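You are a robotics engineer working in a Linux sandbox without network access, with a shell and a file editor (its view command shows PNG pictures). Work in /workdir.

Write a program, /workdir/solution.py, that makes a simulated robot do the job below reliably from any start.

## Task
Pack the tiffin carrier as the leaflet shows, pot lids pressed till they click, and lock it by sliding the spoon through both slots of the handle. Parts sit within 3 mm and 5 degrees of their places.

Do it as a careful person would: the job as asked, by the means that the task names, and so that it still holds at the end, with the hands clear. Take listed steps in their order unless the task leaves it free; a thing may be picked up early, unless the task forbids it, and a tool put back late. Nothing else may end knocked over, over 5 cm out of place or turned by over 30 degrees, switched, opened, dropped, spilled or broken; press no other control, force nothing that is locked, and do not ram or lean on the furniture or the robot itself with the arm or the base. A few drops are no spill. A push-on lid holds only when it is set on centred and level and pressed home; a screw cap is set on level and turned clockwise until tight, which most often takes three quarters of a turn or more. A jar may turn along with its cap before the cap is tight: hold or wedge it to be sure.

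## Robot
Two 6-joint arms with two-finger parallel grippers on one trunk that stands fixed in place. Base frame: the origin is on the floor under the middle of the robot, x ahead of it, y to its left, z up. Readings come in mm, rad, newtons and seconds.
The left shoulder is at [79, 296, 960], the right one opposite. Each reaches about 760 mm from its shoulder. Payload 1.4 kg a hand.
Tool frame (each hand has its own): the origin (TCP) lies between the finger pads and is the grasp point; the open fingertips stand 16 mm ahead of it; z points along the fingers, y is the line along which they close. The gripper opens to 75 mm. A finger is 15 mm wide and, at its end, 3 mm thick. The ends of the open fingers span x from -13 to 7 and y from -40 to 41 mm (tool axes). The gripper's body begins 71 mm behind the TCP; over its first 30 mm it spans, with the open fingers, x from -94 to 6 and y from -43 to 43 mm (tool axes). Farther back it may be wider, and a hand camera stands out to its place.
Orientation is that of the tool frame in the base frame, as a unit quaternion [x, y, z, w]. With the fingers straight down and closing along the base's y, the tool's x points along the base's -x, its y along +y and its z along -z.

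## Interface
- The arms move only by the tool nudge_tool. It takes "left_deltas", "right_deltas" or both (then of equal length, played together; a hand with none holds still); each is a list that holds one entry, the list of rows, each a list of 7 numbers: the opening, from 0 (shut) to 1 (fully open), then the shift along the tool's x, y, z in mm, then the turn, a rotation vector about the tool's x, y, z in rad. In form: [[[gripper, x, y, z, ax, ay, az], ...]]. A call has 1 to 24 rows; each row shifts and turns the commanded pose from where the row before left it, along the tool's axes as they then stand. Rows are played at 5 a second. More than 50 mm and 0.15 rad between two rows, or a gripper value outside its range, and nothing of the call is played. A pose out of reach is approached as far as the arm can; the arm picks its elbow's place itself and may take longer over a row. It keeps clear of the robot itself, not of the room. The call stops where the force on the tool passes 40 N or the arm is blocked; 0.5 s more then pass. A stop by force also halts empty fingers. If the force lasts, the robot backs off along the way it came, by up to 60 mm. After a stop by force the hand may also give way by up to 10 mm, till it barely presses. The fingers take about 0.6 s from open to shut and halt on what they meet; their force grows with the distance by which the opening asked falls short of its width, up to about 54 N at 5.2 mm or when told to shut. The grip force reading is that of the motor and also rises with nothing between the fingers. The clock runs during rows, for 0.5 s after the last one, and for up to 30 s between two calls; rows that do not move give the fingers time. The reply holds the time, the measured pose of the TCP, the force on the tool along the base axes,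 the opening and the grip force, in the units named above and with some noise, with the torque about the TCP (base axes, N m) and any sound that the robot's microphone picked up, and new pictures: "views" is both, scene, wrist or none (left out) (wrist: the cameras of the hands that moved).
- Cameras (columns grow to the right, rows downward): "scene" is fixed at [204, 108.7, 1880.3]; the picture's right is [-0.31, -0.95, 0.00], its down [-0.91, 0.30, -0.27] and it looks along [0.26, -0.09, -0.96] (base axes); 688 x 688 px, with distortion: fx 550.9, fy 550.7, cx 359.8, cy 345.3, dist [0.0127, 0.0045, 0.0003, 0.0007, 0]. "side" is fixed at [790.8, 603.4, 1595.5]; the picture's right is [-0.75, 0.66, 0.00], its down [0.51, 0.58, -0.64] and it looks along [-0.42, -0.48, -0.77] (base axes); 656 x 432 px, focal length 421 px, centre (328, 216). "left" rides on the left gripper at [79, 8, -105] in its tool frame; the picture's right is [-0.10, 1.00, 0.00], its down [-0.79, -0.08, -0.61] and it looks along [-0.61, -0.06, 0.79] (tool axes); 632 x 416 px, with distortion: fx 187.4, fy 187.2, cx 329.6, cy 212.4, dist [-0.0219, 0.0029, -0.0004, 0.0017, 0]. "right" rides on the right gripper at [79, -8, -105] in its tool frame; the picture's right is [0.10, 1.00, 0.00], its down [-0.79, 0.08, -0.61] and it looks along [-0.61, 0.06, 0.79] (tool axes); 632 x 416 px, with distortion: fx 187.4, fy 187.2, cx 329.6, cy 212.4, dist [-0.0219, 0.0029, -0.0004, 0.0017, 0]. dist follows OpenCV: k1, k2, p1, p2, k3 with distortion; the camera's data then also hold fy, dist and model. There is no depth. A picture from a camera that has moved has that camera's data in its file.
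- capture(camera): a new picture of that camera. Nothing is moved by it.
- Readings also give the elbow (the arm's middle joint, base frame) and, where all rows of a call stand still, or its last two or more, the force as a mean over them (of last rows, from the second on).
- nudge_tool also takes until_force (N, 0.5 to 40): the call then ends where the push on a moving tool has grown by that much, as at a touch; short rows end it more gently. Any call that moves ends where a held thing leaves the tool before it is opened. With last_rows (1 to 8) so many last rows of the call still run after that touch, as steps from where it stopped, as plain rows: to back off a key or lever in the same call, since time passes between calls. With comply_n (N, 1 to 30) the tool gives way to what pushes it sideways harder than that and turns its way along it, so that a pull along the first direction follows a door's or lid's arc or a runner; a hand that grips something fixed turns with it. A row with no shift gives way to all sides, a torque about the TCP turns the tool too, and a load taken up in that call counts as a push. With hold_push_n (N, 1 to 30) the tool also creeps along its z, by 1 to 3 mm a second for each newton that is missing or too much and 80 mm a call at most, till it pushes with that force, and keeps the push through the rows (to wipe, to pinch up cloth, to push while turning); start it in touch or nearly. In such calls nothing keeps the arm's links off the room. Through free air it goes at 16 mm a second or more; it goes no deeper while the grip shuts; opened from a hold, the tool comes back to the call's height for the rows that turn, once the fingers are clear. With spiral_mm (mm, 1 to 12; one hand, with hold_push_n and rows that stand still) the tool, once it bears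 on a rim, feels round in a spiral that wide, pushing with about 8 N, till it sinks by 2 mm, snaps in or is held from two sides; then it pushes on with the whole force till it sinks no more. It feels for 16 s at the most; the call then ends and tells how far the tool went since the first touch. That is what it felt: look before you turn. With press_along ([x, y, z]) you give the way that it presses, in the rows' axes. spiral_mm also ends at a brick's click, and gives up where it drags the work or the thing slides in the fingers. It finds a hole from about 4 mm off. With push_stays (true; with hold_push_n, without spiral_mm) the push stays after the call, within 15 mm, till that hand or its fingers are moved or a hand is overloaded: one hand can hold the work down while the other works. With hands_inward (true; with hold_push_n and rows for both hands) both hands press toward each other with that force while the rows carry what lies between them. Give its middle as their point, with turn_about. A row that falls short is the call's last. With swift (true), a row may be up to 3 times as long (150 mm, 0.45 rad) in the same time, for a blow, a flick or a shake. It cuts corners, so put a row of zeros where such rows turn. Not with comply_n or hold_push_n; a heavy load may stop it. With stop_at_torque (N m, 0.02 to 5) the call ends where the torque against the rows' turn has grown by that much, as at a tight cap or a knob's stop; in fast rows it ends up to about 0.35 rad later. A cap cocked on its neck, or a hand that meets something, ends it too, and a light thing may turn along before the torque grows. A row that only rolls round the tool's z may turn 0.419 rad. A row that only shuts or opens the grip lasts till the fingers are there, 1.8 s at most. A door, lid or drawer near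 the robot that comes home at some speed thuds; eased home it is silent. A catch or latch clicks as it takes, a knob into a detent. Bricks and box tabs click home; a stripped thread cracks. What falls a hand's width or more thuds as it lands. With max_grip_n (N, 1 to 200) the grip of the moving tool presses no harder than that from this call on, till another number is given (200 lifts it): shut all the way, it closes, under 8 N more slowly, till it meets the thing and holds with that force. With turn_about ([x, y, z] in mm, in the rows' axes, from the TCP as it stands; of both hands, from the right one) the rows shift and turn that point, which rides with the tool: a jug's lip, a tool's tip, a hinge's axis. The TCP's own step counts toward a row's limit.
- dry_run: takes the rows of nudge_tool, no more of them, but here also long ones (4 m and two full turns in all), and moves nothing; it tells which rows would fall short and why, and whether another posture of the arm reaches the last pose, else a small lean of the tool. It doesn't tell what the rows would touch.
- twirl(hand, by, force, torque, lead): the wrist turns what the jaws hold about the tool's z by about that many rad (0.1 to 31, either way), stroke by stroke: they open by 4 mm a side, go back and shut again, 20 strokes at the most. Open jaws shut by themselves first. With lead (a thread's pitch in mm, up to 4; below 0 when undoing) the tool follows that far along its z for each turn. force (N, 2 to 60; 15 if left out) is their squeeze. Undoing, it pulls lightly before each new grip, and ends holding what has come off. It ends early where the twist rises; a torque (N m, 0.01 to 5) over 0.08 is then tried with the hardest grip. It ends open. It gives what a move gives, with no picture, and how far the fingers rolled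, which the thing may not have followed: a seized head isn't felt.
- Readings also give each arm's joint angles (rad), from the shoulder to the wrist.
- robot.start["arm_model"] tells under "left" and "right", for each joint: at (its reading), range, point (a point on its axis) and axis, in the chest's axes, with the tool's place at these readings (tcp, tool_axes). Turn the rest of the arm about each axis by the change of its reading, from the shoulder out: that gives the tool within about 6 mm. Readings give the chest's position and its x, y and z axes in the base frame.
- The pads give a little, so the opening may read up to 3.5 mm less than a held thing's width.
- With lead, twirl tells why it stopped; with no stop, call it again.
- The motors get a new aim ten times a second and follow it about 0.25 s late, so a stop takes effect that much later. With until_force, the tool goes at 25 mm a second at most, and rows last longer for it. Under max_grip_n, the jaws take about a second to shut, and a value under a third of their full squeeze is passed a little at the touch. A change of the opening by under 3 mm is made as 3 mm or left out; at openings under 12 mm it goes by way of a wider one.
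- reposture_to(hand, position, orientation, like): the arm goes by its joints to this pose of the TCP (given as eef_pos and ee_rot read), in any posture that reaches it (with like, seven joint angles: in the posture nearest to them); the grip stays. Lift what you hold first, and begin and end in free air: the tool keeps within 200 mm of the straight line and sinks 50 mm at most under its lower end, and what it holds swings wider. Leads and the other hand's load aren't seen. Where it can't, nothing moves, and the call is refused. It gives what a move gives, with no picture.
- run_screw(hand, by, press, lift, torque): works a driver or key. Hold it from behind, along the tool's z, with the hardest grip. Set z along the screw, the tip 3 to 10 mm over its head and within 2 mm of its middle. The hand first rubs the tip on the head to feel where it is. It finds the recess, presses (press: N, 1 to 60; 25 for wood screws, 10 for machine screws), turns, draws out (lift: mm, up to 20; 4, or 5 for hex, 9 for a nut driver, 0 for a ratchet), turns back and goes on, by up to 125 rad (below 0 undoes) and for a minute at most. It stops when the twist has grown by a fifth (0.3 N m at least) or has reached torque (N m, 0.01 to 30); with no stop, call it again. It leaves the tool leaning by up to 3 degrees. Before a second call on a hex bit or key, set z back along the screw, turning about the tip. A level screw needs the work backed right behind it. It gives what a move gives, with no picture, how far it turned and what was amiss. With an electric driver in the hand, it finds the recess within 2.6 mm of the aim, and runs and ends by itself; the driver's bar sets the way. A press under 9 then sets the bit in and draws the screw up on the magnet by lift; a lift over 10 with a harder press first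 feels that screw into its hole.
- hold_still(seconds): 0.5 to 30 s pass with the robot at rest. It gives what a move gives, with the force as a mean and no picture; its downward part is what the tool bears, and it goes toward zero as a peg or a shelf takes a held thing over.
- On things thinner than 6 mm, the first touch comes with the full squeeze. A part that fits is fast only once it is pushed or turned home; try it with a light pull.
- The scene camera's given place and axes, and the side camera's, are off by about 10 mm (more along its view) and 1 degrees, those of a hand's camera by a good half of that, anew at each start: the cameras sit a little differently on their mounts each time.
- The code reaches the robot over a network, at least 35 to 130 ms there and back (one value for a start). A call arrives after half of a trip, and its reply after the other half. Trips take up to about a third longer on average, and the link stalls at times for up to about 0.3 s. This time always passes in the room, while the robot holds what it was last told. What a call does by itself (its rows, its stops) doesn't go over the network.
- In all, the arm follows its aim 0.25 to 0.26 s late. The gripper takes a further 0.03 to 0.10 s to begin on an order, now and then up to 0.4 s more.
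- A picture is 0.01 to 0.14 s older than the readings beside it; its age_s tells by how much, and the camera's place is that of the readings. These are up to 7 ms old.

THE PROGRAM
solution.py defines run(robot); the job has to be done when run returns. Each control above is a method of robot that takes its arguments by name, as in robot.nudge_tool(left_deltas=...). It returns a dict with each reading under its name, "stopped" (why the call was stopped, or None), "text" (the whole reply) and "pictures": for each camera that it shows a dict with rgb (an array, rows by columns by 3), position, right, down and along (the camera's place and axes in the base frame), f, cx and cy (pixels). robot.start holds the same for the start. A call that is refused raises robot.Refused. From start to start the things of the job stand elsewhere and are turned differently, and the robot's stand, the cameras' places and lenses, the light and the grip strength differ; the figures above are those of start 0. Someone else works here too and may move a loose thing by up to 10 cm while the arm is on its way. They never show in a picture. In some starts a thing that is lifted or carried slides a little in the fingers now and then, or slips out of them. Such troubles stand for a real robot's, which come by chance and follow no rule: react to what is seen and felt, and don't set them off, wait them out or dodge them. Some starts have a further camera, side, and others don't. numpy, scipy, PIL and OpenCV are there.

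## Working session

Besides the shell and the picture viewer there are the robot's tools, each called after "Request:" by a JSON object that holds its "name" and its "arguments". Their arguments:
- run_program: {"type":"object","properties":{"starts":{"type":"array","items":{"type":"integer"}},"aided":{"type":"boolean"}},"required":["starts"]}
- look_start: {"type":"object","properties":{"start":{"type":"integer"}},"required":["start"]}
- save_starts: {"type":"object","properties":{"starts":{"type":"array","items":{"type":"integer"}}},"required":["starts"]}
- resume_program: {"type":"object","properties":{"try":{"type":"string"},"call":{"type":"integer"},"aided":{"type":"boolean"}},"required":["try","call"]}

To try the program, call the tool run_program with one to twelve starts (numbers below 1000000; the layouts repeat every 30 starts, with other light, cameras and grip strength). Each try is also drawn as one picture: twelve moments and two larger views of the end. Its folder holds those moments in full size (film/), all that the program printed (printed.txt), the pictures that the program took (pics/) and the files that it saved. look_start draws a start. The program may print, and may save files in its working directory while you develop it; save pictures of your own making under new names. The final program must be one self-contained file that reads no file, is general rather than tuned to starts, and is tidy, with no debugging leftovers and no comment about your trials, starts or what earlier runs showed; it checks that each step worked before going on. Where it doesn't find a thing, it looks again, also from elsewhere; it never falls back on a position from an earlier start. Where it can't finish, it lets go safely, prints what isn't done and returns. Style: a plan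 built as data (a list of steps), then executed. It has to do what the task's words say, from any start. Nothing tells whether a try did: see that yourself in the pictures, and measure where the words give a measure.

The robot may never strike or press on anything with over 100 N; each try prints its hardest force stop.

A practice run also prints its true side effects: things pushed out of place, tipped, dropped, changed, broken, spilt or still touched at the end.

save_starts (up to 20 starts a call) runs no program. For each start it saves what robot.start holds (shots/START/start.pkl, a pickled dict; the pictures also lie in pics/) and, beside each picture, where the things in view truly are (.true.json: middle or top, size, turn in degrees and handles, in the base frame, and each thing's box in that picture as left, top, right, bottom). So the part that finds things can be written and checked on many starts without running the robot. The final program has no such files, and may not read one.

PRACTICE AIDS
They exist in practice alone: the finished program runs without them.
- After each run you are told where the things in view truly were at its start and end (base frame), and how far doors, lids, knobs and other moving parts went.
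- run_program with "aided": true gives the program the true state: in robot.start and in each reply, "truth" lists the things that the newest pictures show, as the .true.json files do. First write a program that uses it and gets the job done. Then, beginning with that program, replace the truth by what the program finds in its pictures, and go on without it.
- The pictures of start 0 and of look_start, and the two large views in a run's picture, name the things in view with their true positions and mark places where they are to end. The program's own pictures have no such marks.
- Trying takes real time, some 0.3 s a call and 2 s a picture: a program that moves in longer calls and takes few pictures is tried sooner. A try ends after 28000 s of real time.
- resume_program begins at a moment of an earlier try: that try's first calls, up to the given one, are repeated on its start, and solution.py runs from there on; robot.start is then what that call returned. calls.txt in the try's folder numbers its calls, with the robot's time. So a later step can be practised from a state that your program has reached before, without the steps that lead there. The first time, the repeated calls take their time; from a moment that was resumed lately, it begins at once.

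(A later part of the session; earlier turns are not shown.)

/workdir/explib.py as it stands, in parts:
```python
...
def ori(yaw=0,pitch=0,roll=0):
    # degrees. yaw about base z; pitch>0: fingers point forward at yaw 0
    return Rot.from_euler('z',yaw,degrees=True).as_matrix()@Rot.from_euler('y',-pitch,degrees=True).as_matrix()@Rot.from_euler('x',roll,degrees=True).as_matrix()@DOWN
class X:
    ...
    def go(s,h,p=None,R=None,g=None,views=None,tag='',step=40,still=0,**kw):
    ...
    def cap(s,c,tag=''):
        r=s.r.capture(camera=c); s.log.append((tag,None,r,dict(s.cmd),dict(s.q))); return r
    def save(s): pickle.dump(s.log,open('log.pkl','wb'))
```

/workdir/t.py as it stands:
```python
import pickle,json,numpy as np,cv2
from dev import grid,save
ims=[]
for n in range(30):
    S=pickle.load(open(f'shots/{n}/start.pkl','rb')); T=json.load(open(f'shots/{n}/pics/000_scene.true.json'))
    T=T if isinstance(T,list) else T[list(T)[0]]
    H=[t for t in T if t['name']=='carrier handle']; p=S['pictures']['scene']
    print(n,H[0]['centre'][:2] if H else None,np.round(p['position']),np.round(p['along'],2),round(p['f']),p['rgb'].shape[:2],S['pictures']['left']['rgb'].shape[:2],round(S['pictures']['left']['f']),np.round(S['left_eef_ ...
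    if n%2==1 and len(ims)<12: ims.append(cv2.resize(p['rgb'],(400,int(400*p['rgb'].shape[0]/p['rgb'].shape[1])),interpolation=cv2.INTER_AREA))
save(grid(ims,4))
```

View /workdir/v/m0.png

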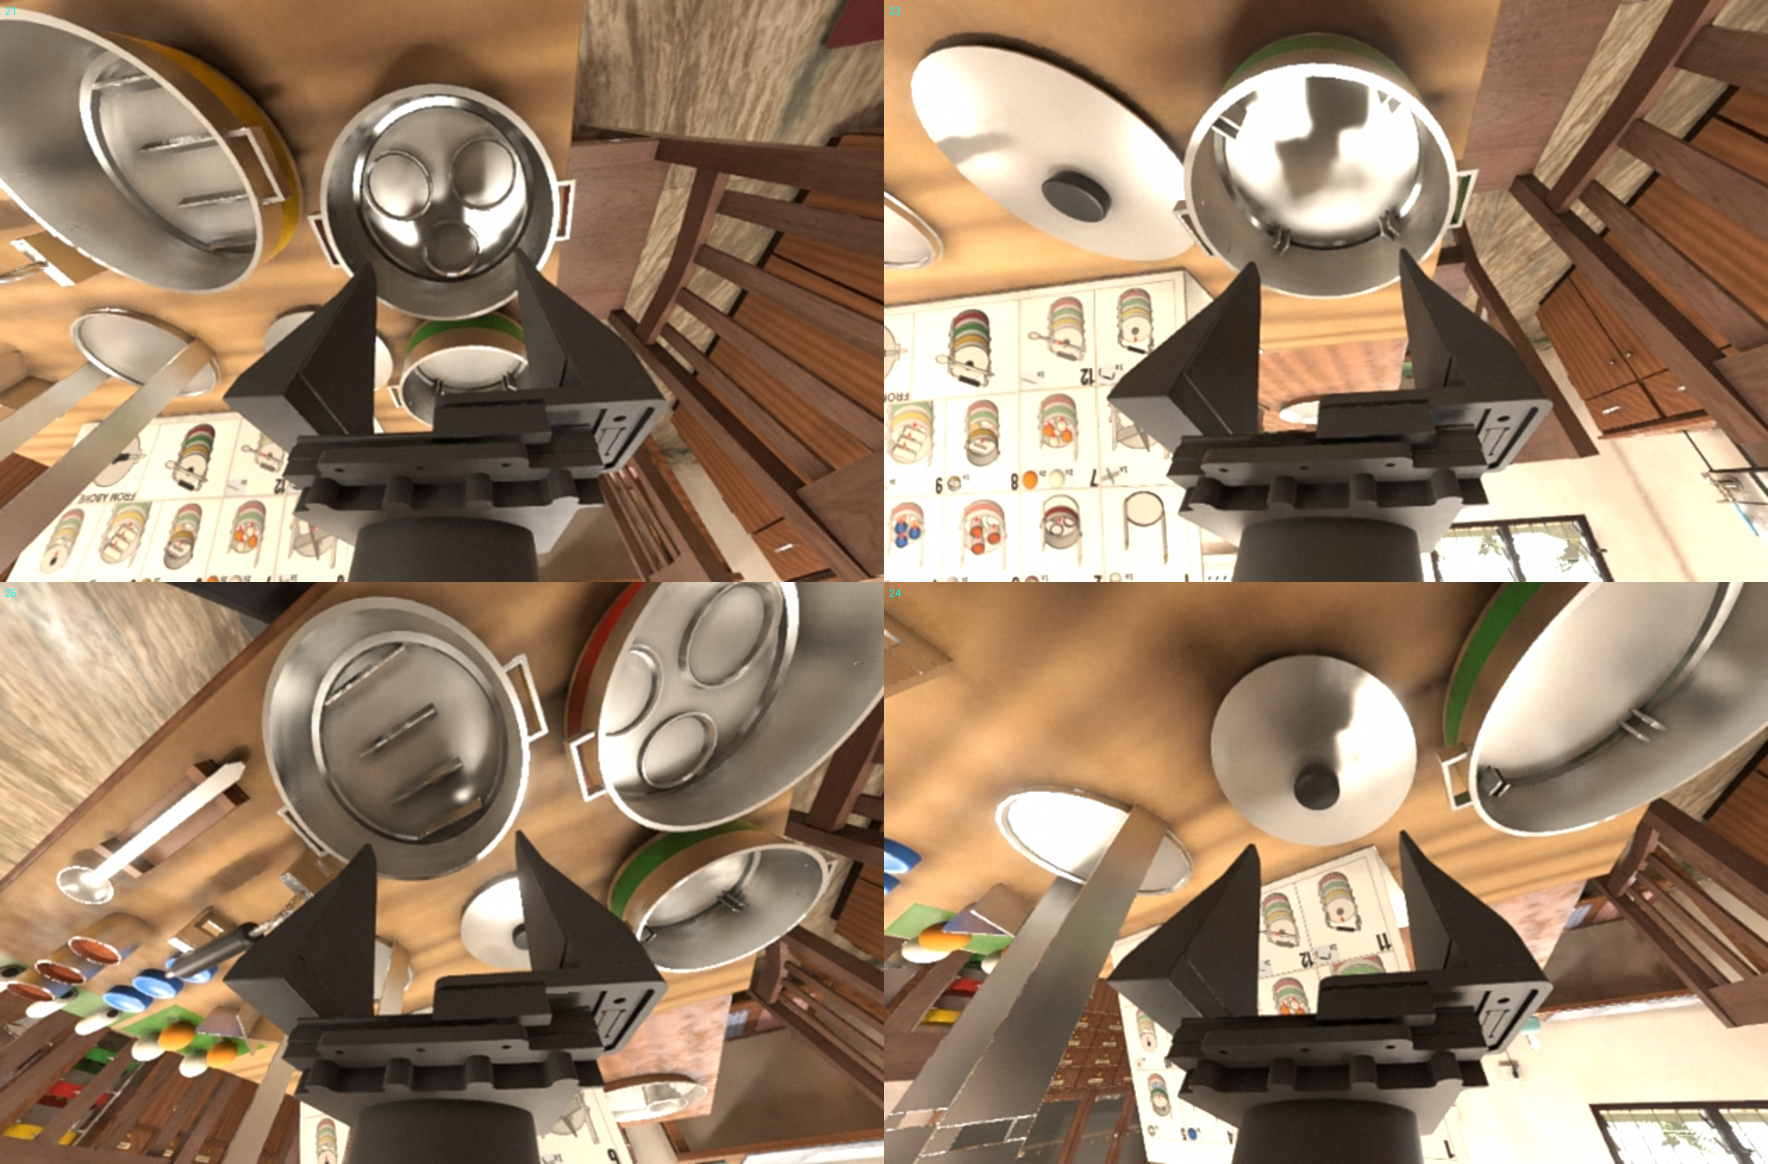

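```bash
cd /workdir && export OMP_NUM_THREADS=1 && head -c 300 shots/1/pics/000_scene.true.json; echo; sed -i 's/T=T if isinstance(T,list) else T\[list(T)\[0\]\]/T=[v for v in T.values() if isinstance(v,list) and v and isinstance(v[0],dict)][0]/' t.py && python3 t.py
```

```text
{"time_s": 0.0, "things": [{"name": "red tin", "centre": [470.0, 295.0, 787.0], "size": [152.0, 132.0, 56.0], "yaw": -90.0, "tilt": 0, "foot_top_z": [759.0, 815.0], "box": [103, 417, 180, 488]}, {"name": "chutney pot", "centre": [420.0, -215.0, 776.0], "size": [40.0, 40.0, 35.0], "yaw": 0.0, "tilt":
0 [410.0, 100.0] [ 204.  109. 1880.] [ 0.26 -0.08 -0.96] 551 (688, 688) (416, 632) 187 [ 320.  230. 1006.] [ 292. -410. 1005.]
1 [460.0, -50.0] [ 263.  -40. 1873.] [ 0.26 -0.07 -0.96] 567 (688, 688) (416, 632) 187 [ 302.  141. 1006.] [ 249. -472. 1029.]
2 [360.0, -50.0] [ 555. -126. 1853.] [-0.22  0.07 -0.97] 572 (688, 688) (416, 632) 187 [ 266.   60. 1006.] [ 286. -171. 1027.]
3 [460.0, 50.0] [ 216. -198. 1840.] [ 0.27  0.25 -0.93] 587 (688, 688) (416, 632) 187 [ 347.  238. 1006.] [ 280. -436. 1005.]
4 [410.0, -100.0] [ 129. -391. 1807.] [ 0.25  0.22 -0.94] 568 (688, 688) (416, 632) 187 [ 267.   57. 1006.] [ 289. -166. 1006.]
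5 [410.0, -50.0] [ 623.   24. 1848.] [-0.26 -0.12 -0.96] 568 (688, 688) (416, 632) 187 [ 308.  131. 1006.] [ 311. -123. 1006.]
6 [410.0, -50.0] [ 665.  131. 1819.] [-0.29 -0.21 -0.93] 572 (688, 688) (416, 632) 187 [ 256.   96. 1030.] [ 300. -146. 1006.]
7 [410.0, 50.0] [ 208.   44. 1870.] [ 0.26 -0.06 -0.96] 560 (688, 688) (416, 632) 187 [ 326.  224. 1006.] [ 281. -432. 1004.]
8 [410.0, 50.0] [ -27.  156. 2159.] [ 0.36 -0.13 -0.92] 796 (688, 688) (416, 632) 187 [ 317.  234. 1006.] [ 279. -431. 1002.]
9 [460.0, 0.0] [ 369.   28. 1872.] [ 0.06 -0.07 -1.  ] 557 (688, 688) (416, 632) 187 [ 309.  126. 1006.] [ 267. -457. 1005.]
10 [460.0, 50.0] [ 515.   68. 1880.] [-0.1  -0.06 -0.99] 566 (688, 688) (416, 632) 187 [ 321.  228. 1006.] [ 278. -435. 1003.]
11 [460.0, 50.0] [ 110.  163. 1820.] [ 0.38 -0.18 -0.91] 543 (688, 688) (416, 632) 187 [ 348.  236. 1006.] [ 280. -436. 1005.]
12 [410.0, 50.0] [ 172.  183. 1850.] [ 0.28 -0.18 -0.94] 575 (688, 688) (416, 632) 187 [ 324.  224. 1006.] [ 281. -432. 1004.]
13 [460.0, -100.0] [ 252. -245. 1861.] [ 0.28  0.12 -0.95] 629 (688, 688) (416, 632) 187 [ 267.   56. 1006.] [ 233. -491. 1005.]
14 [410.0, 100.0] [  -6.  414. 2139.] [ 0.29 -0.26 -0.92] 782 (688, 688) (416, 632) 187 [ 334.  292. 1006.] [ 295. -410. 1005.]
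15 [460.0, -100.0] [ 222.    6. 1859.] [ 0.28 -0.16 -0.95] 577 (688, 688) (416, 632) 187 [ 268.   53. 1006.] [ 232. -490. 1004.]
16 [410.0, -50.0] [ 726.  -27. 2186.] [-0.27 -0.05 -0.96] 852 (688, 688) (416, 632) 187 [ 260.   86. 1005.] [ 309. -127. 1006.]
17 [410.0, -50.0] [ 457.  -32. 1883.] [-0.09 -0.06 -0.99] 569 (688, 688) (416, 632) 187 [ 262.   79. 1006.] [ 250. -477. 1005.]
18 [360.0, -50.0] [ 480. -256. 2211.] [-0.11  0.08 -0.99] 722 (688, 688) (416, 632) 187 [ 307.  130. 1006.] [ 281. -180. 1006.]
19 [410.0, -50.0] [ 504. -118. 1874.] [-0.12  0.04 -0.99] 554 (688, 688) (416, 632) 187 [ 264.   64. 1007.] [ 304. -137. 1006.]
20 [410.0, -100.0] [ 212.  -84. 1873.] [ 0.27 -0.06 -0.96] 608 (688, 688) (416, 632) 187 [ 268.   58. 1006.] [ 231. -498. 1006.]
21 [410.0, -100.0] [  22. -385. 2156.] [ 0.26  0.18 -0.95] 806 (688, 688) (416, 632) 187 [ 262.   78. 1006.] [ 320. -232. 1006.]
22 [360.0, 50.0] [ 598.  156. 2196.] [-0.15 -0.08 -0.98] 794 (688, 688) (416, 632) 187 [ 300.  146. 1006.] [ 266.  -65. 1006.]
23 [410.0, -100.0] [ 168.  148. 1830.] [ 0.3  -0.24 -0.92] 670 (688, 688) (416, 632) 187 [ 271.   38. 1006.] [ 229. -494. 1005.]
24 [460.0, 0.0] [ 119.  172. 2174.] [ 0.24 -0.16 -0.96] 775 (688, 688) (416, 632) 187 [ 310.  123. 1006.] [ 265. -454. 1030.]
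25 [460.0, -50.0] [ 255.  280. 1811.] [ 0.18 -0.34 -0.92] 610 (688, 688) (416, 632) 187 [ 305.  137. 1006.] [ 251. -476. 1005.]
26 [410.0, -50.0] [ 767.  -70. 2174.] [-0.3  -0.   -0.95] 860 (688, 688) (416, 632) 187 [ 258.   92. 1006.] [ 305. -137. 1006.]
27 [410.0, 50.0] [ 438.  109. 1879.] [-0.05 -0.08 -1.  ] 566 (688, 688) (416, 632) 187 [ 319.  234. 1006.] [ 281. -432. 1003.]
28 [460.0, 0.0] [ 181.   47. 1844.] [ 0.33 -0.12 -0.94] 550 (688, 688) (416, 632) 187 [ 304.  138. 1006.] [ 266. -457. 1004.]
29 [460.0, 0.0] [ 107. -101. 2184.] [ 0.31  0.06 -0.95] 885 (688, 688) (416, 632) 187 [ 306.  131. 1006.] [ 266. -457. 1004.]
```

View /workdir/v/m0.png

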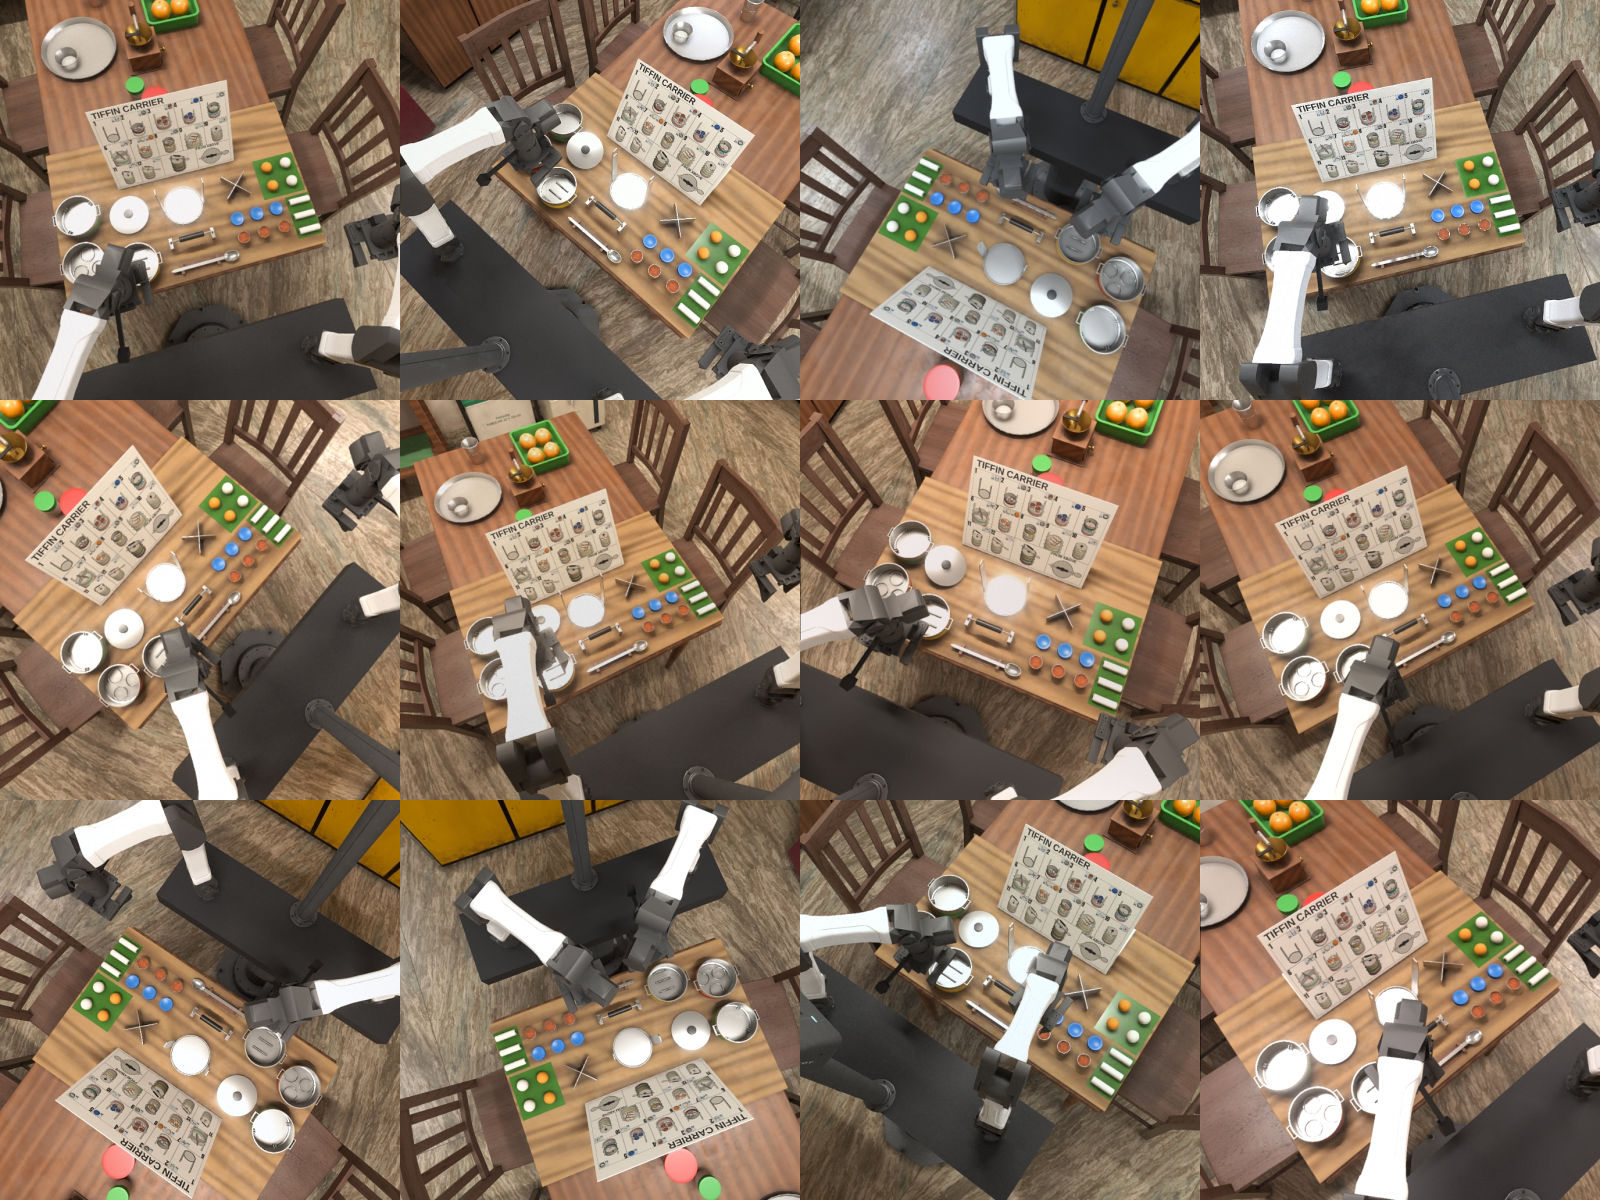

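```bash
cd /workdir && cat > e5.py <<'EOF'
def run(robot):
    x=X(robot); W='wrist'
    x.go('left',[140,500,1020],ori(68)); x.go('right',[140,-500,1020],ori(-68))
    x.cap('scene')
    for h,s in(('left',1),('right',-1)):
        x.go(h,[300,s*330,1010],ori(0,0),g=1,views=W)
        x.go(h,[330,s*110,1010],ori(-s*25,10),g=0,views=W)
        x.go(h,[300,s*330,1010],ori(0,0),g=1)
    x.save()
EOF
cat kin.py explib.py e5.py > solution.py
```

```text
(no output)
```

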